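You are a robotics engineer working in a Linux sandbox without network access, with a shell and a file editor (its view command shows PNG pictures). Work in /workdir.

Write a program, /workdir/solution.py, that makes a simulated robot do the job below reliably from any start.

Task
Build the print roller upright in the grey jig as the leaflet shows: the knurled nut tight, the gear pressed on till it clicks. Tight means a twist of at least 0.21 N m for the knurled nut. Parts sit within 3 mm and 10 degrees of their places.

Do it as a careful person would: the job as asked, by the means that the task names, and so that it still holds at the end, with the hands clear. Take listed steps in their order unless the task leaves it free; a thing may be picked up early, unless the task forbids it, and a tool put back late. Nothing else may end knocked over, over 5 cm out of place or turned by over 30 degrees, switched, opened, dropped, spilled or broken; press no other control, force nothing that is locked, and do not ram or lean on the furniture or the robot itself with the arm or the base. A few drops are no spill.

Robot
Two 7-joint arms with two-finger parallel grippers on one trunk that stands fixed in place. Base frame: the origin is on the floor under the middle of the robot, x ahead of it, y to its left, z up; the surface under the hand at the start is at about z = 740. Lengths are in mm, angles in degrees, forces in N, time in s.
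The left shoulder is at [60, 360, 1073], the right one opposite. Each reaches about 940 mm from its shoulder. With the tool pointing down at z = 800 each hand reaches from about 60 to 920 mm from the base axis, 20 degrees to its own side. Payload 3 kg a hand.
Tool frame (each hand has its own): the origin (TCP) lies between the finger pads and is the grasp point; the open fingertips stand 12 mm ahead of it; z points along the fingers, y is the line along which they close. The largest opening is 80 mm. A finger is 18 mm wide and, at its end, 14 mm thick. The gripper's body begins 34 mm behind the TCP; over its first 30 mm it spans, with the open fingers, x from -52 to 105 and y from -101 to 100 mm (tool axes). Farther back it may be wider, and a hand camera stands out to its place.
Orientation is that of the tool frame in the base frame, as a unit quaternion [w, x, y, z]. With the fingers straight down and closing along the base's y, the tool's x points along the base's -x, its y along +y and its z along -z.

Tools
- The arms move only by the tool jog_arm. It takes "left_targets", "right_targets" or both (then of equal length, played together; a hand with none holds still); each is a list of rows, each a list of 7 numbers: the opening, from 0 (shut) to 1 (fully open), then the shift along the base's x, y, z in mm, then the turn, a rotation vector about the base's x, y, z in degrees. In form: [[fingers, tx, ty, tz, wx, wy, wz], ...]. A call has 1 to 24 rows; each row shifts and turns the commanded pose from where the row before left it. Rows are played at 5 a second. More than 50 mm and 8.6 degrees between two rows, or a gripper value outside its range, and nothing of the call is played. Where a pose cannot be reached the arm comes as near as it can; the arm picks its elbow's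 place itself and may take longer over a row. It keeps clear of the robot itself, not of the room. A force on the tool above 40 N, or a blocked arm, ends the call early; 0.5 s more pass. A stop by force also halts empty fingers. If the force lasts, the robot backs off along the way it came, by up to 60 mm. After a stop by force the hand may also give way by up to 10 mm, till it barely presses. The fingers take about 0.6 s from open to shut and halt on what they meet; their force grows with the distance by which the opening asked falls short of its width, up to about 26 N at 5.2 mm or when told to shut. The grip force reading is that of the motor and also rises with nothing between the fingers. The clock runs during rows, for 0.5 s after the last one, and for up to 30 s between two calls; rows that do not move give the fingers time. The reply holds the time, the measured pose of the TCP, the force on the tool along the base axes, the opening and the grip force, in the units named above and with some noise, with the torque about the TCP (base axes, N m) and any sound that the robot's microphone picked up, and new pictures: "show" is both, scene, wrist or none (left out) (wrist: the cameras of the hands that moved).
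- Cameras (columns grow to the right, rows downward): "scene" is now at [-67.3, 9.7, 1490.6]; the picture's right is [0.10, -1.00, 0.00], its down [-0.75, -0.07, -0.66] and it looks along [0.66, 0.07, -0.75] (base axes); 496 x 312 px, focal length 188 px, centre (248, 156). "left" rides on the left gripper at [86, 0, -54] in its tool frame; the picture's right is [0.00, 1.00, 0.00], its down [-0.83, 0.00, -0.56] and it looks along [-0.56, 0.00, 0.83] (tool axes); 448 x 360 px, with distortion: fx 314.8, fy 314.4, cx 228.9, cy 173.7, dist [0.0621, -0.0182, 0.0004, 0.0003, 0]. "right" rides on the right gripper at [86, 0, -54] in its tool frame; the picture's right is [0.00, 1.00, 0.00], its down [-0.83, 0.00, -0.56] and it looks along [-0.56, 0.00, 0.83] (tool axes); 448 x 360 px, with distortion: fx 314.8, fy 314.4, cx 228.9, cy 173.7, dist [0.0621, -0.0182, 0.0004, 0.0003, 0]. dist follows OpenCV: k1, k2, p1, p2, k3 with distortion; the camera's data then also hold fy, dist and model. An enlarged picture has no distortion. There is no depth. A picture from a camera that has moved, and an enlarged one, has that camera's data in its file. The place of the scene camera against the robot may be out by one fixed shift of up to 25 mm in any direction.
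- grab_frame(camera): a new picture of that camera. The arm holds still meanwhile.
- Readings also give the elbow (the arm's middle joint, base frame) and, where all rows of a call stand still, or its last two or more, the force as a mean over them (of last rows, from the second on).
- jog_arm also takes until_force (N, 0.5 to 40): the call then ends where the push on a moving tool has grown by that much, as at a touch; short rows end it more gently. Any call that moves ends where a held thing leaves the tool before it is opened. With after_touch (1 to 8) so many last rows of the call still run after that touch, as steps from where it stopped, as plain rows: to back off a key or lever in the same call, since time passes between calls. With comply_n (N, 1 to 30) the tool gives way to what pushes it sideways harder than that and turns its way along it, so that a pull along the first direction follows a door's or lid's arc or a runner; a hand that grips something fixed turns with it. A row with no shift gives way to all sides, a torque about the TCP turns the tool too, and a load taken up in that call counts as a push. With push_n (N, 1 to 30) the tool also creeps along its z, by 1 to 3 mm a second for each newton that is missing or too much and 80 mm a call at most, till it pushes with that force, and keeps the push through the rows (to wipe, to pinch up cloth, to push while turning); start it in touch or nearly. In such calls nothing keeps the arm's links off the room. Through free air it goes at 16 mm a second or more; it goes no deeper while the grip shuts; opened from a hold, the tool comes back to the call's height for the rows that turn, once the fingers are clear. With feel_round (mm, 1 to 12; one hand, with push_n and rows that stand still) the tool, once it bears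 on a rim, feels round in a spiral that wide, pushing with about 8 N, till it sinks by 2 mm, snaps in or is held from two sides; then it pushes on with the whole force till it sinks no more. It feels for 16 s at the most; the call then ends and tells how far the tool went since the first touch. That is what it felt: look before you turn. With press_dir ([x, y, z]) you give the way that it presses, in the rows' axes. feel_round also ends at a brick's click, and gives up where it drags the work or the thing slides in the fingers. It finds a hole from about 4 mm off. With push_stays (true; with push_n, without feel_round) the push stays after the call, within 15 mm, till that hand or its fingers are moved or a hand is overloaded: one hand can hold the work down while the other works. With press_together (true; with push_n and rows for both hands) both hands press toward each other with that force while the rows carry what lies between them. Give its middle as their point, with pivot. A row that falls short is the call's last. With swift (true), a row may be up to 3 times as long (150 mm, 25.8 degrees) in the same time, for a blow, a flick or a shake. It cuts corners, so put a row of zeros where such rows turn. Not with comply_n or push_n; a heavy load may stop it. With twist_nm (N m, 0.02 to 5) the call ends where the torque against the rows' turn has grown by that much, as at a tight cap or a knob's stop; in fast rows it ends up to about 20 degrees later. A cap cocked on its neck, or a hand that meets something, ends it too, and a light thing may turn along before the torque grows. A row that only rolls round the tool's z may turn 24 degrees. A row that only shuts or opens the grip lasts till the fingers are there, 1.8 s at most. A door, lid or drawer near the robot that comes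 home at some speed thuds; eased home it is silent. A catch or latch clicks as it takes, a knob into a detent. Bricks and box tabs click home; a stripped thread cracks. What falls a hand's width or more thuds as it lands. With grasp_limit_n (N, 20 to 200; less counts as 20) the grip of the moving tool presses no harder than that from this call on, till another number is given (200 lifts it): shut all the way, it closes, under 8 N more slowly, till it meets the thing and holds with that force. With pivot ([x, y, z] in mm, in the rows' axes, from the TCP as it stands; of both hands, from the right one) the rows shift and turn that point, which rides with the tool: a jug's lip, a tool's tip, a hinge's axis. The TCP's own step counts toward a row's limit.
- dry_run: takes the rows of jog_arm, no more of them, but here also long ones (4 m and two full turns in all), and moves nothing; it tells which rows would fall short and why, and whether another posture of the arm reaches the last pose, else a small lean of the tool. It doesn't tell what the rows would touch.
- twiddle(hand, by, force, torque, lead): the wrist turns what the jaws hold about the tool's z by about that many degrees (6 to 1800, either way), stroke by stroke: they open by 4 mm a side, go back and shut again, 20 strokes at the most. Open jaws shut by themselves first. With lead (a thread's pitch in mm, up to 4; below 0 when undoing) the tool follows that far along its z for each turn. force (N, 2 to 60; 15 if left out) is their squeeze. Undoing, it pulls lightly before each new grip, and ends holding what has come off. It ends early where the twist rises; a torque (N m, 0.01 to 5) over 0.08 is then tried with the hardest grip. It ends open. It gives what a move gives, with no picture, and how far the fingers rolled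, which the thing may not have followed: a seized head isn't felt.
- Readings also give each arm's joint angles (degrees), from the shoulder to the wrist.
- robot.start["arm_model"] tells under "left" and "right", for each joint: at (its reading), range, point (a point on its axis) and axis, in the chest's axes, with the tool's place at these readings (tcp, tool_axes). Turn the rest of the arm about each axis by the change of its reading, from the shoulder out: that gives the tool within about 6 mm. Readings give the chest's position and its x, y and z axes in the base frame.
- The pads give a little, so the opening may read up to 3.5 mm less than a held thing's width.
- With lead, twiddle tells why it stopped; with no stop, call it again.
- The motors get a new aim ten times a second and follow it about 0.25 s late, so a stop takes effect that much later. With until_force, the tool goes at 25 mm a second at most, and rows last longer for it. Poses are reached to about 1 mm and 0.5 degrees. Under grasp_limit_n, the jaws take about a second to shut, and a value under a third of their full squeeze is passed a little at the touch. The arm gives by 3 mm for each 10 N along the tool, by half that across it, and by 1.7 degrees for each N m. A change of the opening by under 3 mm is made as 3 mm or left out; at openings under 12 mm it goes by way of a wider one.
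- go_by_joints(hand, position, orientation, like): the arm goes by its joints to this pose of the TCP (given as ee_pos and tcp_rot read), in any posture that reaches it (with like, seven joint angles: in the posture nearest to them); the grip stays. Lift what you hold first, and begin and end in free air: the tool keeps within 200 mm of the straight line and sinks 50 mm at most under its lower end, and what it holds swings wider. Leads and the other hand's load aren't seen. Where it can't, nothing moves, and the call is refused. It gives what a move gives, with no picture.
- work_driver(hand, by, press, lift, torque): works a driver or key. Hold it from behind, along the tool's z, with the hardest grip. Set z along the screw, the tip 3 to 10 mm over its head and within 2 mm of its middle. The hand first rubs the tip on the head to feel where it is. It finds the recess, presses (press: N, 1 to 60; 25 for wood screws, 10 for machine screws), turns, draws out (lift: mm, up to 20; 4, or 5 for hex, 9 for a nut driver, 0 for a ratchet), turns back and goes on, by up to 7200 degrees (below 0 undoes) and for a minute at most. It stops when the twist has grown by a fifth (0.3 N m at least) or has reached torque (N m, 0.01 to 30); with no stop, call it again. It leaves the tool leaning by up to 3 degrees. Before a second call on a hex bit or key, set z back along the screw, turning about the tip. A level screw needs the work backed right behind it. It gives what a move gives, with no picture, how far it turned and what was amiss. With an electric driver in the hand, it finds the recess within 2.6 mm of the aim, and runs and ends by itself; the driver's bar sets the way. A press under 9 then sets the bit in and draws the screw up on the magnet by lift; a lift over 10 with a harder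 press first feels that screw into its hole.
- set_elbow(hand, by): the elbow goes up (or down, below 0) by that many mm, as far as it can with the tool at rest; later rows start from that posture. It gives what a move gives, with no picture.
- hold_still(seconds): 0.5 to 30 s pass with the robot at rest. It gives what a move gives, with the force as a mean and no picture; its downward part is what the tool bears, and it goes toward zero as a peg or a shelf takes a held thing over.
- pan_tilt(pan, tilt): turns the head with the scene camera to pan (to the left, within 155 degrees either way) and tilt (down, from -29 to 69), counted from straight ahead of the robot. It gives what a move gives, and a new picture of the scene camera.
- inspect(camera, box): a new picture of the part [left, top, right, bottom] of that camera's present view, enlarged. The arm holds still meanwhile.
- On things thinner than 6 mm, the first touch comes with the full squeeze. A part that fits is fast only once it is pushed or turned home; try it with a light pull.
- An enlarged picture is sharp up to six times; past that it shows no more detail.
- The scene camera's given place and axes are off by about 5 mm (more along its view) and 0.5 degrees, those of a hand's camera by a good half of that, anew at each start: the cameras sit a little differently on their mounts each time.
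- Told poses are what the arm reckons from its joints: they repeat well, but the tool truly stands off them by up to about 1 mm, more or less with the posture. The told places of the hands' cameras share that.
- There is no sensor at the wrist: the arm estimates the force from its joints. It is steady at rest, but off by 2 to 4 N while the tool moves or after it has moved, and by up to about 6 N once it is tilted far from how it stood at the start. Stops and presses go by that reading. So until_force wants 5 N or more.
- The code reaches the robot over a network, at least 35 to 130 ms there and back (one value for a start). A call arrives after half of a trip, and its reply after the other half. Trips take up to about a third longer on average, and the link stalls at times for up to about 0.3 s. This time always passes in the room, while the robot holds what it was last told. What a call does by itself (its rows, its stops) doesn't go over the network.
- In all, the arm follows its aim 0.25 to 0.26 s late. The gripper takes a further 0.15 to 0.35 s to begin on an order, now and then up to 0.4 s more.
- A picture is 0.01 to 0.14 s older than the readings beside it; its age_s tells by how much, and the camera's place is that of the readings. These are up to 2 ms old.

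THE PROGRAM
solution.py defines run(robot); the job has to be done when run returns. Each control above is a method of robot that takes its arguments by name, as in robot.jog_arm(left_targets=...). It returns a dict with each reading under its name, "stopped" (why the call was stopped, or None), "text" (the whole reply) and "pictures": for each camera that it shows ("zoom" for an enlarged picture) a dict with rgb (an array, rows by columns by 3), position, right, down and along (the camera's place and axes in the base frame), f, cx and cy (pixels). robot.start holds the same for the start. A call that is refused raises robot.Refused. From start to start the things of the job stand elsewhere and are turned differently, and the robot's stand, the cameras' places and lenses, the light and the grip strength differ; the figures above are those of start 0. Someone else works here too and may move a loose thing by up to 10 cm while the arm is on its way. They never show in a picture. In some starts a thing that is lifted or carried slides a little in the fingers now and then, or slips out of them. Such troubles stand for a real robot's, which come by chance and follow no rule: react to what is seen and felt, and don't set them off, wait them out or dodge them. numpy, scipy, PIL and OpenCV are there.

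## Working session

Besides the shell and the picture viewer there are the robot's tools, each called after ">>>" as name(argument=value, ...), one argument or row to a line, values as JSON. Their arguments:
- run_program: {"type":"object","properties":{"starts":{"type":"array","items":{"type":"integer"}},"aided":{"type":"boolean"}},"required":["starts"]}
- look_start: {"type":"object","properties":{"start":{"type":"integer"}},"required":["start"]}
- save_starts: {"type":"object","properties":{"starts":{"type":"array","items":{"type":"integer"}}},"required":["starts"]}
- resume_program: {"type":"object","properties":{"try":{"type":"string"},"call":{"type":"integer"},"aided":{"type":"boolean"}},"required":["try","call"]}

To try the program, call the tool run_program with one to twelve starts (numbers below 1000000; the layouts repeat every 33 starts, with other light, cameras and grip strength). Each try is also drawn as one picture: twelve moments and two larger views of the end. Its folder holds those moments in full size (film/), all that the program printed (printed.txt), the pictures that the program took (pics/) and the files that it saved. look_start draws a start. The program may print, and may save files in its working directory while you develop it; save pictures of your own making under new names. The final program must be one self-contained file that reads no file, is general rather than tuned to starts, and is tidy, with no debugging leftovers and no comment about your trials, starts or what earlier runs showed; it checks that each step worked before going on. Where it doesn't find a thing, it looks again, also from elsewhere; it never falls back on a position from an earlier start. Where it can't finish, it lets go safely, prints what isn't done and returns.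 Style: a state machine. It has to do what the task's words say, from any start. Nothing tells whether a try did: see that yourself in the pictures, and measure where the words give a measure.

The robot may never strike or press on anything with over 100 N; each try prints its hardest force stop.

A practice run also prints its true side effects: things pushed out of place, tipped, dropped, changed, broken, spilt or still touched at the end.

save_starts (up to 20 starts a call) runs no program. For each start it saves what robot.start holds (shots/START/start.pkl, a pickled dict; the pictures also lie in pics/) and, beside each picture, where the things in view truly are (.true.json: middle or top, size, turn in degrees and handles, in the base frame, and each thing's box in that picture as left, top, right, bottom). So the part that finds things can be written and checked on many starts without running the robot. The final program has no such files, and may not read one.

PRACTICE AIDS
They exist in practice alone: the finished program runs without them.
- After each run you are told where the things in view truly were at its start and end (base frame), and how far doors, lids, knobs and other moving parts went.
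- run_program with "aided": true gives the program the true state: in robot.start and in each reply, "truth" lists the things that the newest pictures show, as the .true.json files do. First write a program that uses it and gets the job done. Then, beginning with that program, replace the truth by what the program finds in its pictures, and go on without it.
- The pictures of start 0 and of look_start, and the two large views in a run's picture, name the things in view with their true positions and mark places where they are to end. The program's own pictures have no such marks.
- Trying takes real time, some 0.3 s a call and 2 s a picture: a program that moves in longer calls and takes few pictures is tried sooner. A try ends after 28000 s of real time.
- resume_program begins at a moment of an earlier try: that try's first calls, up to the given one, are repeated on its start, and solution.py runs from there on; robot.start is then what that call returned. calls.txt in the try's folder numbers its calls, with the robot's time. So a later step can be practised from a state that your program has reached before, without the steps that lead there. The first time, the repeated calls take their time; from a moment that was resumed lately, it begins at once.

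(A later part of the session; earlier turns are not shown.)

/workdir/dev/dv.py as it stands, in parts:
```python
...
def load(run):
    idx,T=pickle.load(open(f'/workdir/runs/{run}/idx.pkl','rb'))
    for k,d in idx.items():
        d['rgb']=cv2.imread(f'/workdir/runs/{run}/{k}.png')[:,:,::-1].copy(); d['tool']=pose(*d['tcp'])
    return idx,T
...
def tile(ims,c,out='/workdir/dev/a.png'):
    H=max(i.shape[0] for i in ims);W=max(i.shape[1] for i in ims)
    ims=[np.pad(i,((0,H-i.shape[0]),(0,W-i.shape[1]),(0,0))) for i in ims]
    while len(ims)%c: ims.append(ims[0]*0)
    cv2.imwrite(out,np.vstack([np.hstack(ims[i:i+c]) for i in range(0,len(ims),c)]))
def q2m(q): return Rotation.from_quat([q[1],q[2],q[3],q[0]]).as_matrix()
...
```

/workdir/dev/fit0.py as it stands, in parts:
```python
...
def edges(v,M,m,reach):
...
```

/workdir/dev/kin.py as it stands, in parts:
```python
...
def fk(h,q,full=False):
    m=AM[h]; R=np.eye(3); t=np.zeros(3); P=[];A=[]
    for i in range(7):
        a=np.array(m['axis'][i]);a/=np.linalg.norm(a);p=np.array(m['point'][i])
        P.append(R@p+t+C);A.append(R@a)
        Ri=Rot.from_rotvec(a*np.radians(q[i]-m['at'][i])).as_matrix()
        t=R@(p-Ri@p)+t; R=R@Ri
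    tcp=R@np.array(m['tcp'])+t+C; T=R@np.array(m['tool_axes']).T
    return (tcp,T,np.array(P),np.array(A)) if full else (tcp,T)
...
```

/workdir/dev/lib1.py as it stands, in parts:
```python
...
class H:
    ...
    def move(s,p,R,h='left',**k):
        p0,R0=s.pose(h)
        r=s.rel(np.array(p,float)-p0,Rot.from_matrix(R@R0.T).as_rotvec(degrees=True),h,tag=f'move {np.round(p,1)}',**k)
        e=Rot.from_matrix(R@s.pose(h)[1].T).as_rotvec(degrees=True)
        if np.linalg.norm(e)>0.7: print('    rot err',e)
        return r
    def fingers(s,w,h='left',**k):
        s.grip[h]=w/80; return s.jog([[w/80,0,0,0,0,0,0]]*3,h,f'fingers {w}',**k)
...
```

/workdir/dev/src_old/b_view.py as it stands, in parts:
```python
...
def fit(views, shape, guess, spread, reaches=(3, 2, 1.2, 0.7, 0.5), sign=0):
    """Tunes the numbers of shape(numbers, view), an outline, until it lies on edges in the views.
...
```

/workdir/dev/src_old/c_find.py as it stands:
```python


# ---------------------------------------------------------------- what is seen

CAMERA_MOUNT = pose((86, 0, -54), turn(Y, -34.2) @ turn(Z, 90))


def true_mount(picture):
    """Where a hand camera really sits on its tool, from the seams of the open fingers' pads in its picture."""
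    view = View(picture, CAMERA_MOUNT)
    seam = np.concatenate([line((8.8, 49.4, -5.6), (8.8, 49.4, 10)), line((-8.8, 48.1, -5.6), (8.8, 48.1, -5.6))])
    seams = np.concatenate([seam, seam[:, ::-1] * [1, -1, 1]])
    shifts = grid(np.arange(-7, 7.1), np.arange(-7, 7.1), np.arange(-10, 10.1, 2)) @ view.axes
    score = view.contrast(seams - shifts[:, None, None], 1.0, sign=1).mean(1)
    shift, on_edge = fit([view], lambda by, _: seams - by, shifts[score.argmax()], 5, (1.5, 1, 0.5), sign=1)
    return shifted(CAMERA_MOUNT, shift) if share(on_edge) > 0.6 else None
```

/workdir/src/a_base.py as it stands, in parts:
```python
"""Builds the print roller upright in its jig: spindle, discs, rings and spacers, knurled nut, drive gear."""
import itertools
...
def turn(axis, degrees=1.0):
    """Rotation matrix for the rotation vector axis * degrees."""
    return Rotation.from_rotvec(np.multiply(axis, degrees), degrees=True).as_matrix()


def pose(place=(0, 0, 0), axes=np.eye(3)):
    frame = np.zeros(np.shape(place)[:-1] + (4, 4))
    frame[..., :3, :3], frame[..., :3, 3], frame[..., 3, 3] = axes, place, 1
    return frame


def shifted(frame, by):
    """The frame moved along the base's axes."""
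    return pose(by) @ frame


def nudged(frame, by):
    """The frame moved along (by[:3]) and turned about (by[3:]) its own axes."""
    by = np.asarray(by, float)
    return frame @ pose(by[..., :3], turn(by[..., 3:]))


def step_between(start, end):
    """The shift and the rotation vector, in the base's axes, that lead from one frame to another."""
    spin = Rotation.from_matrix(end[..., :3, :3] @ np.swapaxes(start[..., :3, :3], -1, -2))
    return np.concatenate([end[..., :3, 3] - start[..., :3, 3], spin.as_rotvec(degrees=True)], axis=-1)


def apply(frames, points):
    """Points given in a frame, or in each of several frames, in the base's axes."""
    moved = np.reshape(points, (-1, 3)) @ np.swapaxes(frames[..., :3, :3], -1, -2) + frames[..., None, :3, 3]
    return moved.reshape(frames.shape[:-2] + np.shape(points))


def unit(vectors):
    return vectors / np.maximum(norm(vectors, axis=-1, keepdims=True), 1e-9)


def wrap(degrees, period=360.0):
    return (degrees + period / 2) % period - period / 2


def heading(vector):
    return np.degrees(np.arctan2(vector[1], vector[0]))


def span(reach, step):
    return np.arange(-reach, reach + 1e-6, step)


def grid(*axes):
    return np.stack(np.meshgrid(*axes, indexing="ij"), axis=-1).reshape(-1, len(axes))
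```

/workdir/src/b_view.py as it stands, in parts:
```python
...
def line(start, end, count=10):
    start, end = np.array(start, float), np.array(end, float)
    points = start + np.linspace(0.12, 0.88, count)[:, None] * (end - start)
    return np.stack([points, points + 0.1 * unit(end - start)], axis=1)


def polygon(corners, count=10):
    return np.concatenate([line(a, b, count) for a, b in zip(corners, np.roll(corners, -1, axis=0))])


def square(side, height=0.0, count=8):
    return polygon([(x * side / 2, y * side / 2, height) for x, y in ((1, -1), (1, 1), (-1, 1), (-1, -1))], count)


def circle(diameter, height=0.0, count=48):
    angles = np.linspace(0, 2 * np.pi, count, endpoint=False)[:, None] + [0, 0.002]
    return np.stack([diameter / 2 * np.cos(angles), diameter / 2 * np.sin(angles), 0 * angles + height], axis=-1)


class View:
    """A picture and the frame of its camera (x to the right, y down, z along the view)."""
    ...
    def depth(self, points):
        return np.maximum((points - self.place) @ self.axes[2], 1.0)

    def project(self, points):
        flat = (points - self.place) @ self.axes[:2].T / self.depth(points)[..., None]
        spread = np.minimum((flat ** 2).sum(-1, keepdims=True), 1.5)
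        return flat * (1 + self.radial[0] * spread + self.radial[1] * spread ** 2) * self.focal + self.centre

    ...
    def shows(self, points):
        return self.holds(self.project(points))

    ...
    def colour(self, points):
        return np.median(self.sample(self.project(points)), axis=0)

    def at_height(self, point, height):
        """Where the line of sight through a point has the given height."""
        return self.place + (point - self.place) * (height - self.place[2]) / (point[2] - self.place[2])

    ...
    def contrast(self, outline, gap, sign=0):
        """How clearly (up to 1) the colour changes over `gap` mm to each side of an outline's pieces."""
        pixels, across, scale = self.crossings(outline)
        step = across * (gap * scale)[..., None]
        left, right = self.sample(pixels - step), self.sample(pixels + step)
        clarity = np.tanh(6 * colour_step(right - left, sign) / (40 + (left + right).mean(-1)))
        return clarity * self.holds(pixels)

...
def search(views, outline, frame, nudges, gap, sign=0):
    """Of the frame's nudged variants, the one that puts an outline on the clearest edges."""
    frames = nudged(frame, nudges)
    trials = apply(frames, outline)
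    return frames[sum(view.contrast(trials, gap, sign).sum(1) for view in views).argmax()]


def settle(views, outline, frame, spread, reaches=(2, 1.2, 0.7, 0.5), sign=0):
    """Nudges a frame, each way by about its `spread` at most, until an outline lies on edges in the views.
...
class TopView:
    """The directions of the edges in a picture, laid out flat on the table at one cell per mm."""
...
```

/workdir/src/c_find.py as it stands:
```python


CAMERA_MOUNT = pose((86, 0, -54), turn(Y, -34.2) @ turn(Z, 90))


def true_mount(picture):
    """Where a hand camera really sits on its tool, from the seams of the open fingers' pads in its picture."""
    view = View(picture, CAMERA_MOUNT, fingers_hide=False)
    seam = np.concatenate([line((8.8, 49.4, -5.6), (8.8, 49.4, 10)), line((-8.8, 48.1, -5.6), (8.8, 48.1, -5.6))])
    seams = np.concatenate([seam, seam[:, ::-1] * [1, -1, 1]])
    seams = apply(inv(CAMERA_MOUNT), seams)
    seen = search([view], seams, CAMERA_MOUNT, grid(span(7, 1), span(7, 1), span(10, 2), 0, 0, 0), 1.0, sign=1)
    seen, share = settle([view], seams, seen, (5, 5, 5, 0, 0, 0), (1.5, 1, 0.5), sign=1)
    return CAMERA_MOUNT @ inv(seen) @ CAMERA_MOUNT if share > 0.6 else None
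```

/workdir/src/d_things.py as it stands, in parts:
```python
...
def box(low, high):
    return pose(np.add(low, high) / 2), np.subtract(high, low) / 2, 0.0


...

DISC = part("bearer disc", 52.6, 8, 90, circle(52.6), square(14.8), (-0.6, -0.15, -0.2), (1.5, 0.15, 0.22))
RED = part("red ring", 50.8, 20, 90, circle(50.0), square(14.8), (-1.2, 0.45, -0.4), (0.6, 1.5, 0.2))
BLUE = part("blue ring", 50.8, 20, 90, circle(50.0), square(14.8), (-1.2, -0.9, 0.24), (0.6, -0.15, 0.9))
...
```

```bash
cd /workdir && sed -i 's/50.8, 20, 90, circle(50.0)/51.5, 20, 90, circle(51.5)/; s/52.6, 8, 90, circle(52.6)/52.8, 8, 90, circle(52.8)/' src/d_things.py && cat > src/e_body.py <<'EOF'


# ---------------------------------------------------------------- the shape and the kinematics of an arm

def lean(toward, degrees, roll=0.0):
    """Tool axes with the camera on the side `toward`, and the fingers leaning that way from straight down."""
    return turn(Z, toward) @ turn(X, roll) @ turn(Y, -degrees) @ turn(X, 180)


def shell(low, high, padding):
    """Points (x, y, z, padding) all over the surface of a box."""
    points = grid(*(np.linspace(a, b, 2 + int((b - a) / 14)) for a, b in zip(low, high)), padding)
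    return points[((points[:, :3] == low) | (points[:, :3] == high)).any(1)]


@cache
def hand_points(opening):
    finger = np.concatenate([shell((-9, opening / 2, -10), (9, opening / 2 + 15, 12), 2),
                             shell((-10, opening / 2 + 8, -34), (10, opening / 2 + 26, -22), 2)])
    return np.concatenate([finger, finger * [1, -1, 1, 1],
                           shell((-18, -101, -92), (18, 101, -34), 5),      # body
                           shell((-52, -18, -80), (-28, 18, -38), 5),       # box on its back
                           shell((30, -22, -90), (112, 22, -54), 5),        # camera
                           [(0, 0, -100, 50), (0, 0, -140, 55), (0, 0, -207, 65), (0, 0, -245, 55),
                            (-68, 0, -135, 28)]])                            # wrist


def gaps(solids, points):
    """How far each point (x, y, z, padding) is from the nearest solid, up to 30 mm."""
    flat = points.reshape(-1, 4)
    nearest = np.full(len(flat), 30.0)
    for frame, half, rounding in solids:
        near = np.flatnonzero(flat[:, 2] - flat[:, 3] < frame[2, 3] + abs(frame[2, :3]) @ half + 30)
        over = np.maximum(abs(apply(inv(frame), flat[near, :3])) - half, 0)
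        gap = np.hypot(np.maximum(np.hypot(over[:, 0], over[:, 1]) - rounding, 0), over[:, 2])
        nearest[near] = np.minimum(nearest[near], gap - flat[near, 3])
    return nearest.reshape(points.shape[:-1])


def padded(frames, points):
    """Points (x, y, z, padding) of each of several frames, in the base's axes."""
    moved = apply(frames, points[:, :3])
    return np.concatenate([moved, np.broadcast_to(points[:, 3:], moved.shape[:-1] + (1,))], axis=-1)


class Chain:
    """The joints of an arm. Its methods take many postures at once."""

    SEEDS = np.array([(0, 10, 0, 110, forearm, 60, wrist)
                      for forearm, wrist in ((0, -160), (0, -50), (0, 60), (-130, 0), (130, -90))], float)

    def __init__(self, model, chest):
        self.at = np.array(model["at"])
        self.low, self.high = np.array(model["range"]).T + [[4], [-4]]
        self.points = apply(chest, np.array(model["point"]))
        self.axes = unit(np.array(model["axis"])) @ chest[:3, :3].T
        self.tool = chest @ pose(model["tcp"], Rotation.from_matrix(np.transpose(model["tool_axes"])).as_matrix())

    def forward(self, postures):
        """The tool's frames, and a point on each joint's axis and its direction."""
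        frames, points, axes = pose(np.zeros((len(postures), 3))), [], []
        for point, axis, angles in zip(self.points, self.axes, (postures - self.at).T):
            points.append(apply(frames, point))
            axes.append(frames[:, :3, :3] @ axis)
            spin = turn(axis, angles[:, None])
            frames = frames @ pose(point - spin @ point, spin)
        return frames @ self.tool, np.stack(points, axis=1), np.stack(axes, axis=1)

    def solve(self, goals, postures):
        """Postures with a high elbow that reach the goals, found from the given ones; nan where there is none."""
        weights = np.array([1, 1, 1, 5, 5, 5])
        for zeal in np.r_[np.ones(30), np.linspace(1, 0, 10), np.zeros(10)]:
            tools, points, axes = self.forward(postures)
            misses = step_between(tools, goals) * weights
            rates = np.concatenate([np.radians(np.cross(axes, tools[:, None, :3, 3] - points)), axes], -1) * weights
            wish = 0.5 * (postures.clip(self.low + 25, self.high - 25) - postures)
            wish[:, :3] += 2 * np.radians(np.cross(axes, points[:, 3:4] - points))[:, :3, 2]
            rest = misses - np.einsum("nj,njk->nk", zeal * wish, rates)
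            damped = np.swapaxes(rates, 1, 2) @ rates + 0.02 * np.eye(6)
            change = zeal * wish + (rates @ np.linalg.solve(damped, rest[..., None]))[..., 0]
            change *= 20 / np.maximum(abs(change).max(1, keepdims=True), 20)
            postures = (postures + change).clip(self.low, self.high)
        return np.where(norm(misses, axis=1, keepdims=True) < 0.3, postures, np.nan)

    def postures(self, goals):
        """For each goal the least twisted posture that reaches it; nan where there is none."""
        found = self.solve(np.repeat(goals, len(self.SEEDS), axis=0), np.tile(self.SEEDS, (len(goals), 1)))
        found = found.reshape(len(goals), -1, 7)
        twist = np.nan_to_num(abs(found[..., [0, 2, 4]]).sum(-1), nan=np.inf)
        return found[np.arange(len(goals)), twist.argmin(1)]

    def links(self, postures):
        """Balls (x, y, z, radius) around the elbow, the forearm and the wrist's joint."""
        _, points, axes = self.forward(postures)
        elbow, wrist = points[:, 3], points[:, 4]
        centres = [elbow + share * (wrist - elbow) + side * axes[:, joint]
                   for share, joint in ((0, 3), (0.3, 3), (0.6, 5), (0.8, 5), (1, 5)) for side in (-55, 55)]
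        return np.insert(np.stack(centres, axis=1), 3, 70.0, axis=-1)
EOF
cd dev && cat > d8.py <<'EOF'
from dv import *
S=pickle.load(open('/workdir/shots/0/start.pkl','rb'))
ch=Chain(S['arm_model']['left'],pose(S['chest position'],np.transpose(S['chest axes'])))
ims=[]
for n in 'abcd':
    p=pickle.load(open(f'/workdir/runs/026_start0/{n}.pkl','rb')); l=p['last']
    v=View(p,pose(l['right_ee_pos'],q2m(l['right_tcp_rot']))@CAMERA_MOUNT)
    q=np.array([l['left_joint angles']]); t=ch.forward(q)[0]; print(step_between(t[0],pose(l['left_ee_pos'],q2m(l['left_tcp_rot']))),ch.postures(t),q)
    im=cv2.resize(p['rgb'][:,:,::-1],None,fx=2,fy=2,interpolation=cv2.INTER_CUBIC)
    for P in np.concatenate([padded(t,hand_points(l['left_width']))[0],ch.links(q)[0]]):
        u=v.project(P[:3])*2; r=P[3]*v.focal[0]/v.depth(P[:3])*2
        cv2.circle(im,(int(u[0]),int(u[1])),int(r) if P[3]>10 else 1,(0,255,0),1)
    ims.append(im)
tile(ims,2); print(len(hand_points(80)))
EOF
python d8.py
```

```text
[-0.17  0.6  -0.86  0.04  0.    0.05] [[ 14.02  -9.05  11.2  131.91   2.12  56.97  23.89]] [[  9.9  -9.2  15.2 131.9   2.9  57.   23.3]]
[-0.12  0.55  0.02 -0.01 -0.09 -0.12] [[ 21.34  -8.72   4.1  131.8    0.72  57.09 -65.03]] [[ 16.4  -8.8   8.9 131.8   1.6  57.1 -65.7]]
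[ 0.32  1.03  0.22 -0.06 -0.04  0.16] [[  13.92   -8.97   11.44  131.99    1.89   56.82 -155.61]] [[  22.7   -8.8    2.9  132.     0.3   56.8 -154.4]]
[ 0.18  0.4  -0.22  0.04 -0.    0.  ] [[  14.64   -9.21   10.52  132.29    2.13   56.52 -111.31]] [[  19.6   -9.1    5.7  132.3    1.2   56.5 -110.6]]
529
```

View /workdir/dev/a.png

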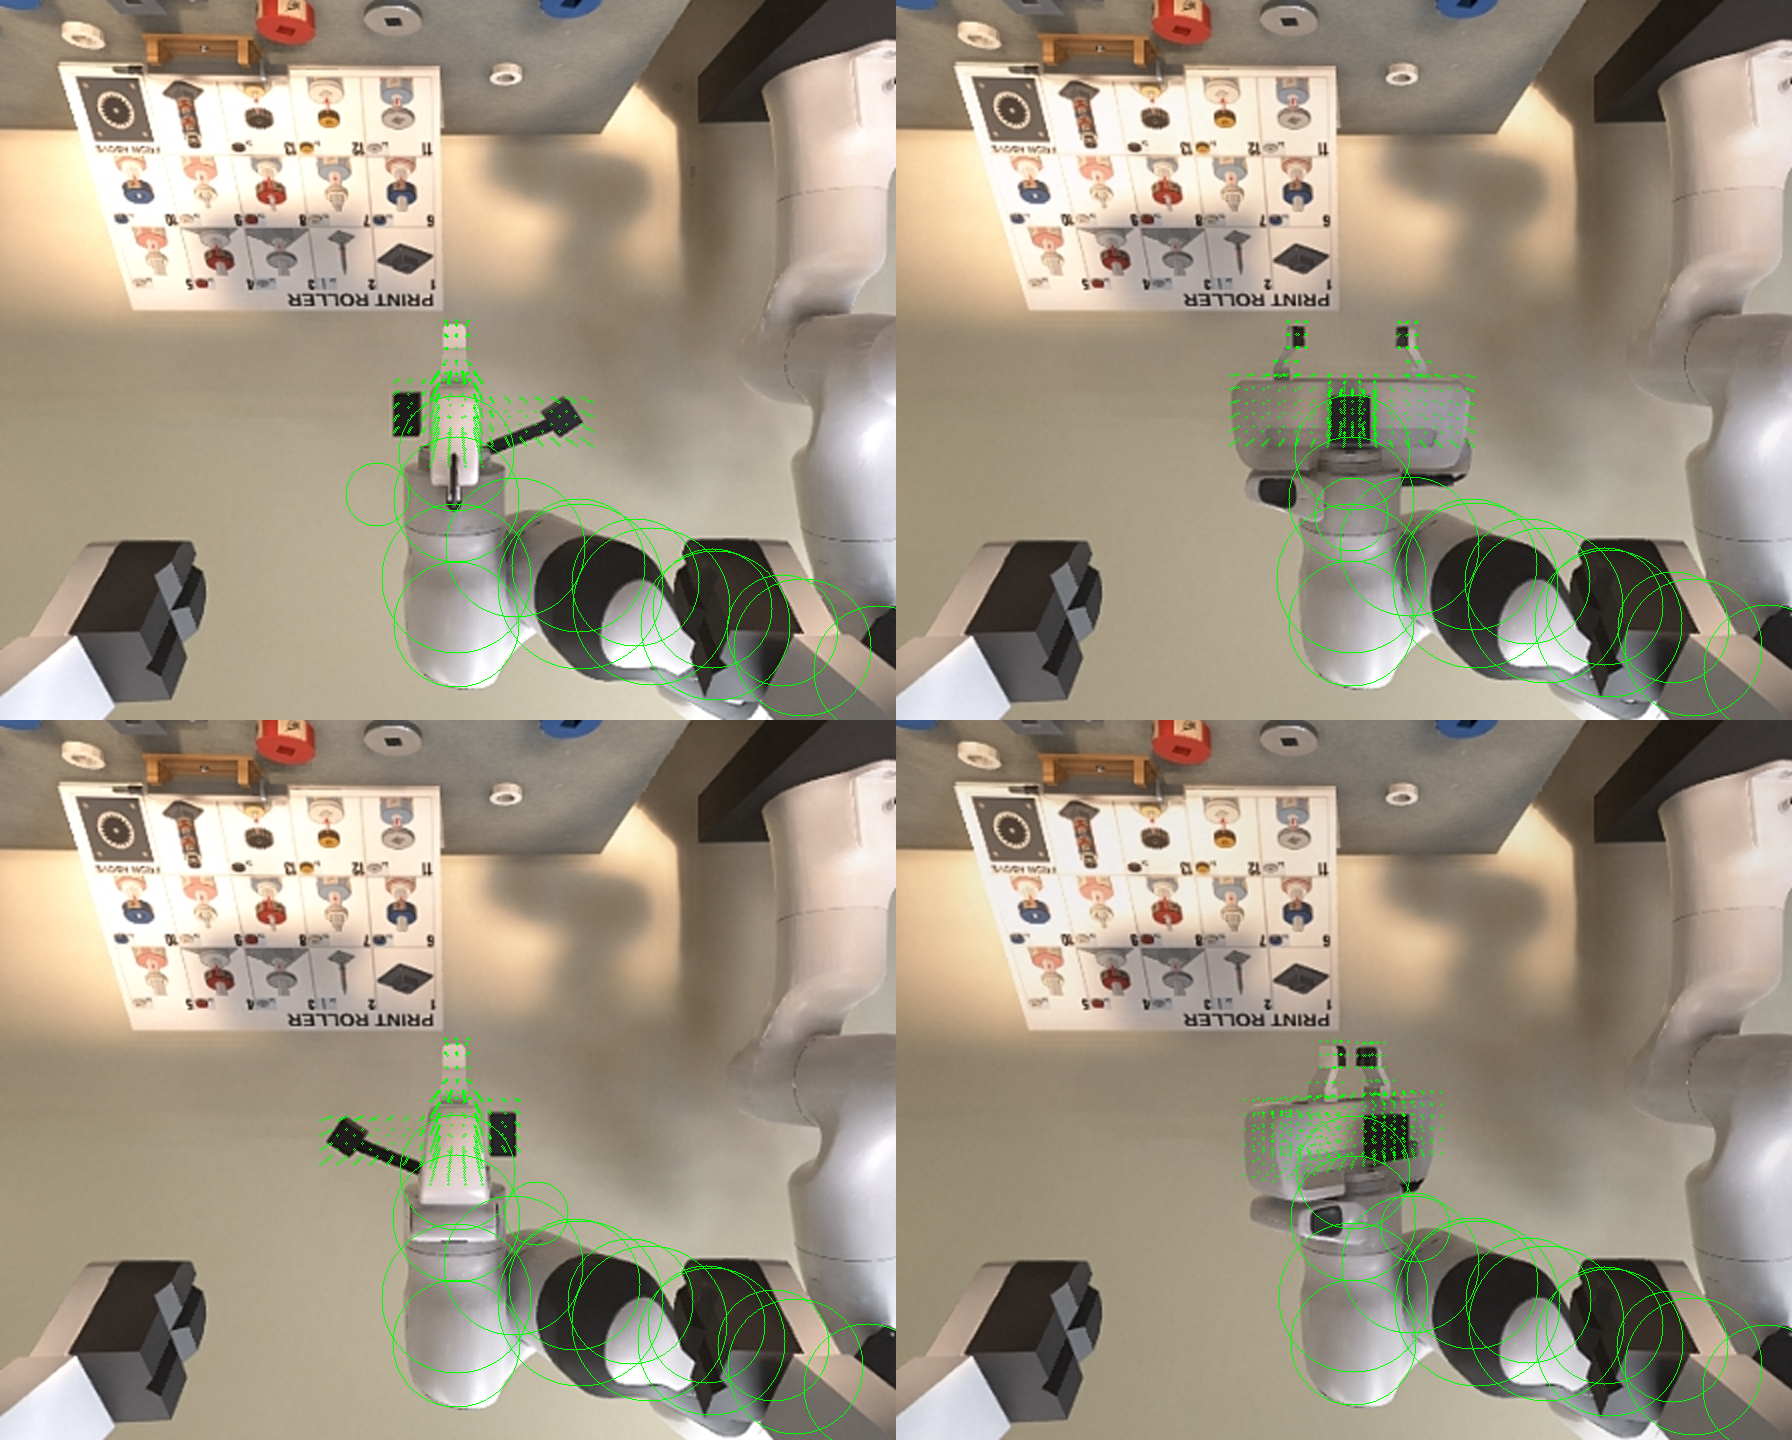

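```bash
cd /workdir && python - <<'EOF'
s=open('src/e_body.py').read()
a=s.index("    return np.concatenate([finger, finger"); b=s.index("def gaps")
s=s[:a]+'''    return np.concatenate([finger, finger * [1, -1, 1, 1],
                           shell((-18, -101, -95), (18, 101, -34), 5),      # body
                           shell((-52, -18, -80), (-28, 18, -38), 5),       # box on its back
                           shell((30, -16, -90), (110, 16, -54), 5),        # camera
                           grid(0, (-75, 75), -125, 30),                    # fittings behind the body
                           grid(0, 0, (-105, -140, -175, -210, -245), 55)])  # wrist


'''+s[b:]
open('src/e_body.py','w').write(s)

s=open('src/b_view.py').read()
s=s.replace('''    """Of the frame's nudged variants, the one that puts an outline on the clearest edges."""
    frames = nudged(frame, nudges)
    trials = apply(frames, outline)
    return frames[sum(view.contrast(trials, gap, sign).sum(1) for view in views).argmax()]
''','''    """Of the frame's nudged variants, the one that puts an outline on the clearest edges, and its score."""
    frames = nudged(frame, nudges)
    trials = apply(frames, outline)
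    scores = sum(view.contrast(trials, gap, sign).mean(1) for view in views)
    return frames[scores.argmax()], scores.max()
''')
open('src/b_view.py','w').write(s)
s=open('src/c_find.py').read()
s=s.replace("seen = search(","seen, _ = search(")
open('src/c_find.py','w').write(s)
EOF
cat > src/d_things.py <<'EOF'


# ---------------------------------------------------------------- the things of the job
# A solid is (frame, half sizes, rounding): a box whose footprint is widened by `rounding` all round.

def box(low, high):
    return pose(np.add(low, high) / 2), np.subtract(high, low) / 2, 0.0


def drum(diameter, low, high):
    return pose((0, 0, (low + high) / 2)), np.array([0, 0, (high - low) / 2]), diameter / 2


def placed(frame, solids):
    return [(frame @ own, half, rounding) for own, half, rounding in solids]


@dataclass(frozen=True, eq=False)
class Kind:
    name: str
    width: float            # between the fingers
    height: float           # of its frame over what it lies on
    period: float           # the turn after which it looks the same; 0 if it is round
    outline: np.ndarray     # its edges as seen from above, in its frame
    sketch: np.ndarray      # a rough, level outline to search for
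    solids: list
    proof: float            # the share of its outline that has to be seen
    tint: tuple = ()        # bounds of its brightness, redness and blueness against the table
    rests: tuple = ((0, 0),)    # by how much it may lie raised and pitched


@dataclass(eq=False)
class Thing:
    kind: Kind
    frame: np.ndarray

    @property
    def place(self):
        return self.frame[:3, 3]

    @property
    def solids(self):
        return placed(self.frame, self.kind.solids)


def part(name, width, height, period, rim, hole, proof, tint):
    """A kind of flat part with a hole. Its frame lies in the middle of its top face."""
    sketch = np.concatenate([circle(width, count=64), circle(2 * norm(hole[:, 0], axis=1).mean(), count=32)])
    return Kind(name, width, height, period, np.concatenate([rim, hole]), sketch, [drum(width + 1, -height, 0)],
                proof, tint)


def teeth(count, root, tip):
    corners = ((-0.34, root), (-0.16, tip), (0.16, tip), (0.34, root))
    return polygon([turn(Z, (tooth + share) * 360 / count) @ X * radius
                    for tooth in range(count) for share, radius in corners], 1)


def flanks(start, end, count):
    """A line and its mirror image across the x-z plane."""
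    return np.concatenate([line(start, end, count) * [1, side, 1] for side in (1, -1)])


def rung(x, half_width, height, count=6):
    return line((x, -half_width, height), (x, half_width, height), count)


DISC = part("bearer disc", 52.8, 8, 90, circle(52.8), square(14.8), 0.72, ((-0.6, 1.5), (-0.2, 0.2), (-0.25, 0.25)))
RED = part("red ring", 51.5, 20, 90, circle(51.5), square(14.8), 0.65, ((-1.2, 0.6), (0.45, 1.5), (-0.4, 0.2)))
BLUE = part("blue ring", 51.5, 20, 90, circle(51.5), square(14.8), 0.65, ((-1.2, 0.6), (-0.9, -0.1), (0.25, 0.9)))
SPACER = part("white spacer", 36, 9, 0, circle(36), circle(20.8), 0.7, ((0.0, 1.5), (-0.2, 0.2), (-0.25, 0.25)))
NUT = part("knurled nut", 31.5, 12, 0, circle(31.5), circle(10.4), 0.55, ((-1.0, 0.8), (0.0, 0.45), (-1.6, -0.4)))
GEAR = part("gear", 43.5, 11, 18, teeth(20, 18, 22), circle(7.7, count=24), 0.45,
            ((-2.0, -0.25), (-0.2, 0.2), (-0.2, 0.25)))
PARTS = [DISC, RED, BLUE, SPACER, NUT, GEAR]

# The spindle's frame lies in its middle, with x toward its tip. It rests in its cradle, or aslant on the table.
SPINDLE = Kind("spindle", 14, 29, 360,
               np.concatenate([flanks((-64, 7, 7), (60, 7, 7), 24), flanks((52, 7, 7), (58, 4.7, 4.7), 3),
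                               flanks((-87, 6, 6), (-70, 6, 6), 5), flanks((74, 3.5, 0), (87, 3.5, 0), 5),
                               rung(52, 7, 7), rung(58, 4.7, 4.7), rung(-87, 6, 6), rung(-90, 4.5, 4.5),
                               *(circle(28, x, 24)[7:18] @ turn(Y, -90) for x in (-68, -64))]),
               np.concatenate([flanks((-70, 7, 3), (60, 7, 3), 24), flanks((-90, 6, 3), (-70, 6, 3), 8),
                               flanks((58, 4, 3), (90, 4, 3), 6), rung(-90, 6, 3, 8), rung(54, 7, 3),
                               rung(-69, 14, 3, 10), rung(-63, 14, 3, 10)]),
               [box((-90, -7, -7), (90, 7, 7)), box((-68, -14, -14), (-64, 14, 14))],
               0.68, rests=((0, 0), (-19, 3.4)))

# The jig's frame lies on top of its socket.
JIG = Kind("jig", 40, 30, 90, np.concatenate([square(40, 0, 8), square(12.5, -1, 12)]),
           np.concatenate([square(40, 0, 12), square(13.5, 0, 6)]),
           [box((-45, -45, -30), (45, 45, -21)), box((-20, -20, -30), (20, 20, 0))], 0.65)
FOOT, COLLAR, THREAD, TIP = -20, 6, 142, 160    # heights on the standing spindle, over the jig's frame
CRADLE = [box((-60, -19, -29), (52, 19, 2))]    # in the frame of the spindle that lies in it
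OTHER_WORK = [box((170, -100, -30), (800, 62, 10)), box((295, -150, -30), (800, 150, 40))]      # behind the jig

# The leaflet's frame lies in the middle of its lower edge. It leans back, and the wall is right behind it.
SHEET = pose(axes=turn(X, 62))
LEAFLET_OUTLINE = apply(SHEET, np.concatenate([line((210, 0, 0), (-210, 0, 0), 20),
                                               line((-210, 0, 0), (-210, 200, 0)), line((210, 200, 0), (210, 0, 0))]))
LEAFLET = placed(SHEET, [box((-214, 0, -60), (214, 302, 3))]) + [box((-214, 50, 0), (214, 200, 90))]
WALL = [box((-2000, 205, -740), (2000, 400, 1500))]

BUILD = [SPINDLE, DISC, RED, SPACER, BLUE, SPACER, RED, SPACER, BLUE, DISC, NUT, GEAR]      # as the leaflet shows


def has_colour(view, kind, frame):
    """Whether the face around a part's hole has the colour of its kind, and is lighter than the hole."""
    face, table, hole = (np.log(view.colour(apply(frame, circle(size)[:, 0])) + 5)
                         for size in (0.75 * kind.width, kind.width + 40, 3))
    red, green, blue = face - table
    tint = (red + green + blue) / 3, red - green, blue - green
    return all(low < value < high for value, (low, high) in zip(tint, kind.tint)) and face.mean() > hole.mean()


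def measure(view, kind, frame):
    """The exact frame of a thing that shows within some mm of a frame, and the share of its outline seen there."""
    yaws = span(kind.period / 2, kind.period / 16) if kind in PARTS and kind.period else span(4, 1)
    nudges = grid(span(6, 1.2), span(6, 1.2), 0, 0, 0, yaws if kind.period else 0)
    fits = []
    for rise, pitch in kind.rests:
        place = view.at_height(frame[:3, 3], TABLE + kind.height + rise)
        rough, _ = search([view], kind.outline, pose(place, turn(Z, heading(frame[:, 0])) @ turn(Y, pitch)), nudges, 1.2)
        fits.append(settle([view], kind.outline, rough, (3, 3, 0.3, 0, 0, 5 * bool(kind.period))))
    return max(fits, key=lambda fit: fit[1])


def find(top_view, kind):
    """The frames of the things of a kind that a picture shows, the clearest first."""
    view = top_view.view
    yaws = [0] if kind in PARTS else np.arange(-kind.period / 2, kind.period / 2, 5)
    matches = [(score, shifted(frame, shift))
               for frame in (pose((0, 0, TABLE + kind.height), turn(Z, yaw)) for yaw in yaws)
               for score, shift in top_view.matches(apply(frame, kind.sketch), 0.35 if kind in PARTS else 0.48)]
    frames = [frame for _, frame in sorted(matches, key=lambda match: -match[0])]
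    frames = [frame for frame in frames if has_colour(view, kind, frame)] if kind in PARTS else frames[:3]
    fits = sorted((measure(view, kind, frame) for frame in frames), key=lambda fit: -fit[1])
    return [frame for frame, share in fits
            if share > kind.proof and view.shows(apply(frame, kind.outline[:, 0])).mean() > 0.75]


def find_leaflet(views, jig):
    """The frame of the leaflet, which stands to the left of the jig."""
    frame = pose((jig[0, 3], jig[1, 3] + 220, TABLE))
    for nudges, gap in ((grid(span(240, 10), span(120, 10), 0, 0, 0, span(12, 3)), 8),
                        (grid(span(12, 2), span(12, 2), 0, 0, 0, span(3, 0.6)), 2.5)):
        frame, score = search(views, LEAFLET_OUTLINE, frame, nudges, gap, sign=1)
    return frame if score > 0.6 else None


class Bench:
    """What is known of the work place."""

    def __init__(self):
        self.things = []        # the loose ones
        self.jig = self.leaflet = self.cradle = None
        self.built = 0          # how many steps of BUILD are done

    def of_kind(self, kind):
        return [thing for thing in self.things if thing.kind is kind]

    def missing(self):
        needed = BUILD[self.built:]
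        return [kind for kind in dict.fromkeys(needed) if len(self.of_kind(kind)) < needed.count(kind)]

    def notice(self, view):
        """Takes in what a picture shows, and returns the loose things in it."""
        top_view, seen = TopView(view), []
        if self.jig is None:
            self.jig = next(iter(find(top_view, JIG)), None)
        for kind in PARTS + [SPINDLE] * (SPINDLE in self.missing()):
            frames = [frame for frame in find(top_view, kind) if not self.hides(view, frame)]
            seen += [Thing(kind, frame) for frame in frames[:BUILD[self.built:].count(kind)]]
        self.things = seen + [thing for thing in self.things
                              if all(norm(thing.place - new.place) > 20 for new in seen if new.kind is thing.kind)]
        if self.cradle is None and self.of_kind(SPINDLE):
            self.cradle = self.of_kind(SPINDLE)[0].frame
        return seen

    def hides(self, view, frame):
        """Whether the line of sight to a frame ends on the leaflet, with its drawings of parts, or on the roller."""
        if self.leaflet is None:
            return False
        sight = np.insert(np.linspace(view.place, frame[:3, 3], 60), 3, 0, axis=1)
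        return gaps(placed(self.leaflet, LEAFLET) + self.roller(self.built), sight).min() <= 0

    def seat(self, step):
        """The frame in which the thing of a step ends."""
        if step == 0:
            return nudged(self.jig, (0, 0, (FOOT + TIP) / 2, 0, -90, 0))
        top = TIP - 4 if BUILD[step] is GEAR else COLLAR + sum(kind.height for kind in BUILD[1:step + 1])
        return nudged(self.jig, (0, 0, top, 0, 0, 90 if BUILD[step] in (NUT, GEAR) else 0))

    def roller(self, built):
        """The solids of the roller after so many steps."""
        return [solid for step in range(built) for solid in placed(self.seat(step), BUILD[step].solids)]

    def solids(self, without=(), built=None):
        """All that the arms keep clear of. Until the leaflet is found, that is all below its top."""
        trunk = box((-200, -260, 0), (170, 260, 1600))
        if self.leaflet is None:
            return [trunk, box((200, -2000, 0), (2000, 2000, 1015)), box((-2000, 520, 0), (2000, 900, 2000))]
        return ([trunk, box((200, -2000, 0), (2000, 2000, TABLE - 12))] + self.roller(built or self.built)
                + placed(self.jig, JIG.solids + OTHER_WORK) + ([] if self.cradle is None else placed(self.cradle, CRADLE))
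                + placed(self.leaflet, LEAFLET) + placed(pose(self.leaflet[:3, 3]), WALL)
                + [solid for thing in self.things if thing not in without for solid in thing.solids])
EOF
cat > src/f_arm.py <<'EOF'


# ---------------------------------------------------------------- an arm at work

OPEN = 80           # the widest opening
HOVER = 70          # how far over a grasp the hand arrives and leaves
MARGIN = 12         # kept from everything while travelling


class Trouble(Exception):
    """A step did not work."""


class Arm:
    def __init__(self, robot, side, rest):
        self.robot, self.side, self.rest = robot, side, rest
        chest = pose(robot.start["chest position"], np.transpose(robot.start["chest axes"]))
        self.chain = Chain(robot.start["arm_model"][side], chest)
        self.mount = None       # the camera's frame on the tool
        self.opening = OPEN
        self.load = None        # the held thing, with its frame on the tool
        self.heard = ""
        self.read(robot.start)

    def read(self, reply):
        """Takes the readings from a reply, and notices when the load is gone."""
        w, *xyz = reply[f"{self.side}_tcp_rot"]
        self.tool = pose(reply[f"{self.side}_ee_pos"], Rotation.from_quat([*xyz, w]).as_matrix())
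        self.posture = np.array(reply[f"{self.side}_joint angles"], float)
        self.width = reply[f"{self.side}_width"]
        self.heard += str(reply.get("heard") or "")
        if self.load and ("left the tool" in (reply["stopped"] or "") or self.width < self.load.kind.width - 6):
            name, self.load = self.load.kind.name, None
            raise Trouble(f"the {name} slipped out of the fingers")
        return reply

    # seeing

    def look(self):
        self.read(self.robot.hold_still(seconds=0.7))
        picture = self.robot.grab_frame(camera=self.side)["pictures"][self.side]
        if self.mount is None and self.opening == OPEN:
            self.mount = true_mount(picture)
        return View(picture, self.tool @ (CAMERA_MOUNT if self.mount is None else self.mount))

    def look_closely(self, place, radius):
        """An enlarged view of what lies around a place."""
        view = self.look()
        half = radius * view.focal[0] / view.depth(place) * view.size / view.size[1]
        corners = (view.project(place) + [-half, half]).clip(0, view.size)
        reply = self.robot.inspect(camera=self.side, box=[int(value) for value in corners.flat])
        return View(reply["pictures"]["zoom"], pose(view.place, view.axes.T))

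    # moving

    def jog(self, steps, **options):
        """Plays steps as rows. Returns whether a touch that was asked for ended them."""
        rows = np.insert(steps, 0, self.opening / OPEN, axis=1)
        for some in np.array_split(rows, -(-len(rows) // 24)):
            stopped = self.read(self.robot.jog_arm(**{f"{self.side}_targets": some.tolist()}, **options))["stopped"]
            if stopped and not options:
                raise Trouble(f"the {self.side} arm was stopped: {stopped}")
            if stopped:
                return True
        return False

    def glide(self, goal, pace=20, **options):
        """Goes straight to a frame, by `pace` mm a row. Returns whether a touch ended the move."""
        step = step_between(self.tool, goal)
        count = 1 + int(max(norm(step[:3]) / pace, norm(step[3:]) / 4))
        return self.jog(np.tile(step / count, (count, 1)), **options)

    def feel(self, goal, force=8):
        """Goes gently toward a frame until it touches something. Returns by how many mm it fell short."""
        self.glide(goal, pace=3.5, until_force=force)
        return norm(step_between(self.tool, goal)[:3])

    def rise(self, height):
        if self.tool[2, 3] < height:
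            self.glide(shifted(self.tool, Z * (height - self.tool[2, 3])))

    def set_fingers(self, opening):
        self.opening, self.load = opening, None
        self.jog(np.zeros((4, 6)))

    def grip(self, thing):
        self.set_fingers(0)
        if not -4.5 < self.width - thing.kind.width < 6:
            raise Trouble(f"the fingers closed to {self.width:.0f} mm, not on the {thing.kind.name}")
        self.load = Thing(thing.kind, inv(self.tool) @ thing.frame)

    # planning

    def solids(self):
        """The arm as an obstacle for the other one."""
        balls = [*self.chain.links(self.posture[None])[0], (*apply(self.tool, -110 * Z), 130)]
        return [solid for *centre, radius in balls for solid in placed(pose(centre), [drum(2 * radius, -radius, radius)])]

    def rate(self, tools, opening, solids, lift=HOVER):
        """How well the hand can come down by `lift` to each of some frames; -inf where it can't."""
        room = np.min([gaps(solids, padded(shifted(tools, Z * lift * share), hand_points(opening))).min(1)
                       for share in (0, 0.3, 0.65, 1)], axis=0)
        marks, free = np.full(len(tools), -np.inf), np.flatnonzero(room > 0)
        if len(free):
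            low = self.chain.postures(tools[free])
            free, low = free[~np.isnan(low[:, 0])], low[~np.isnan(low[:, 0])]
        if len(free):
            high = self.chain.solve(shifted(tools[free], Z * lift), low)
            fits = ~np.isnan(high[:, 0]) & (gaps(solids, self.chain.links(low)).min(1) > 0)
            bend = np.minimum(low[:, 3], 55)
            slack = np.minimum(low - self.chain.low, self.chain.high - low).min(1).clip(max=15)
            marks[free] = np.where(fits, np.minimum(room[free], 10) + 0.4 * bend + 0.3 * slack, -np.inf)
        return marks

    def room(self, postures, solids):
        """How far the arm and its load are from the nearest solid in each posture."""
        points = [hand_points(self.load.kind.width if self.load else self.opening)]
        for frame, half, rounding in self.load.solids if self.load else ():
            corner = half + [rounding, rounding, 0]
            points.append(padded(frame, shell(-corner, corner, 2)))
        hand = padded(self.chain.forward(postures)[0], np.concatenate(points))
        return gaps(solids, np.concatenate([hand, self.chain.links(postures)], axis=1)).min(1)

    def route(self, goal, solids):
        """Postures from here to the goal between which the joints can go straight, clear of the solids."""
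        end = self.chain.postures(goal[None])[0]
        if np.isnan(end[0]):
            raise Trouble(f"the {self.side} hand can't reach its goal")
        nodes = []
        for frame, posture in ((self.tool, self.posture), (goal, end)):
            inward = unit((self.chain.points[0] - frame[:3, 3]) * [1, 1, 0])
            detours = grid((0, 80, 160, 250), (0, 70, 180), (0, 120))[1:] @ [Z, inward, -Y]
            vias = self.chain.solve(shifted(frame, detours), np.tile(posture, (len(detours), 1)))
            vias = np.vstack([posture, vias[~np.isnan(vias[:, 0])]])
            nodes.append([tuple(posture), *map(tuple, vias[self.room(vias, solids) > MARGIN])])

        @cache
        def clear(start, stop):
            room = self.room(np.linspace(start, stop, 2 + int(abs(np.subtract(stop, start)).max())), solids)
            return (room > np.linspace(*room[[0, -1]].clip(max=MARGIN), len(room)) - 1).all()

        routes = [(nodes[0][0], first, second, nodes[1][0]) for first, second in itertools.product(*nodes)]
        for route in sorted(routes, key=lambda route: norm(np.diff(route, axis=0)[:, :6], axis=1).sum()):
            if all(map(clear, route, route[1:])):
                return np.array(list(dict.fromkeys(route)))
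        raise Trouble(f"the {self.side} hand finds no clear way")

    def travel(self, goal, solids):
        """Goes to a frame on a planned way, easing in and out of each leg."""
        route = self.route(goal, solids)
        for start, stop in zip(route, route[1:]):
            steps = step_between(*(self.chain.forward(np.linspace(start, stop, 21))[0][cut] for cut in np.s_[:-1, 1:]))
            count = 2 + int(30 * max(norm(steps[:, :3], axis=1).max() / 40, norm(steps[:, 3:], axis=1).max() / 7.5))
            shares = np.linspace(0, 1, count + 1)[:, None]
            shares = shares ** 2 * (3 - 2 * shares)
            tools, points, _ = self.chain.forward(start + shares * (stop - start))
            self.jog(step_between(tools[:-1], tools[1:]))
            sag = points[-1, 3, 2] - self.chain.forward(self.posture[None])[1][0, 3, 2]
            if sag > 15:
                self.read(self.robot.set_elbow(hand=self.side, by=float(sag)))
            if norm(step_between(self.tool, tools[-1])) > 12:
                raise Trouble(f"the {self.side} hand fell short of its way")
        self.glide(goal)
EOF
cat > src/g_job.py <<'EOF'


# ---------------------------------------------------------------- grasps

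SLANT = 40          # of the fingers that thread a part, so that the spindle passes in front of the palm
HIGH = 1070         # a height at which the hands are over everything


def over(thing, toward, slant, roll=0.0, short=0.0):
    """The tool's frame for a grasp of a lying part, with the fingertips just over the table."""
    axes = lean(toward, slant, roll)
    drop = (hand_points(opening_for(thing.kind))[:, :3] @ -axes[2]).max()
    return pose(thing.place + Z * (drop + 1.5 - thing.kind.height) - turn(Z, toward) @ X * short, axes)


def opening_for(kind):
    return kind.width + (22 if kind is SPINDLE else 14)


def mounting_grasps(thing):
    """The grasps in which a thing can go straight onto the roller, and what speaks against each."""
    if thing.kind is SPINDLE:
        rolls = span(30, 2.5)
        tools = [nudged(thing.frame, (0, 0, 0, 180 + roll, 0, 0)) @ pose(-2 * Z) for roll in rolls]
        lowest = [apply(tool, hand_points(opening_for(SPINDLE))[:, :3])[:, 2].min() for tool in tools]
        return np.array([shifted(tool, Z * max(TABLE + 1.5 - low, 0)) for tool, low in zip(tools, lowest)]), abs(rolls) / 2
    if thing.kind in (NUT, GEAR):
        tools = [over(thing, heading(thing.frame[:, 0]) + toward, 0) for toward in range(9, 360, 18)]
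    else:
        tools = [over(thing, heading(thing.frame[:, 0]) + toward, SLANT, short=2)
                 for toward in range(0, 360, thing.kind.period or 15)]
    return np.array(tools), np.array([abs(wrap(heading(tool[:, 0]) - 80)) / 60 for tool in tools])


def any_grasps(thing):
    """The grasps in which a part can be moved elsewhere, and what speaks against each."""
    ways = grid(range(0, 360, 10), (0, 20, 32, 42), (0, -12, 12), 0)
    ways[:, 3] = np.where(ways[:, 1] > 40, thing.kind.height / 2, 0)
    return np.array([over(thing, *way) for way in ways]), abs(ways) @ [0, 0.03, 1, 0.3]


def squared(thing, tool):
    """A thing with the one of its look-alike frames whose x is nearest to the tool's."""
    yaw = wrap(heading(tool[:, 0]) - heading(thing.frame[:, 0]))
    period = thing.kind.period
    return Thing(thing.kind, nudged(thing.frame, (0, 0, 0, 0, 0, yaw - wrap(yaw, period) if period else yaw)))


@dataclass
class Plan:
    thing: Thing
    arm: Arm
    tool: np.ndarray    # the grasp
    mounting: bool      # onto the roller, or else to a better place on the table


# ---------------------------------------------------------------- the state machine

class Job:
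    """Each state is a method that does one step, checks it and returns the next state."""

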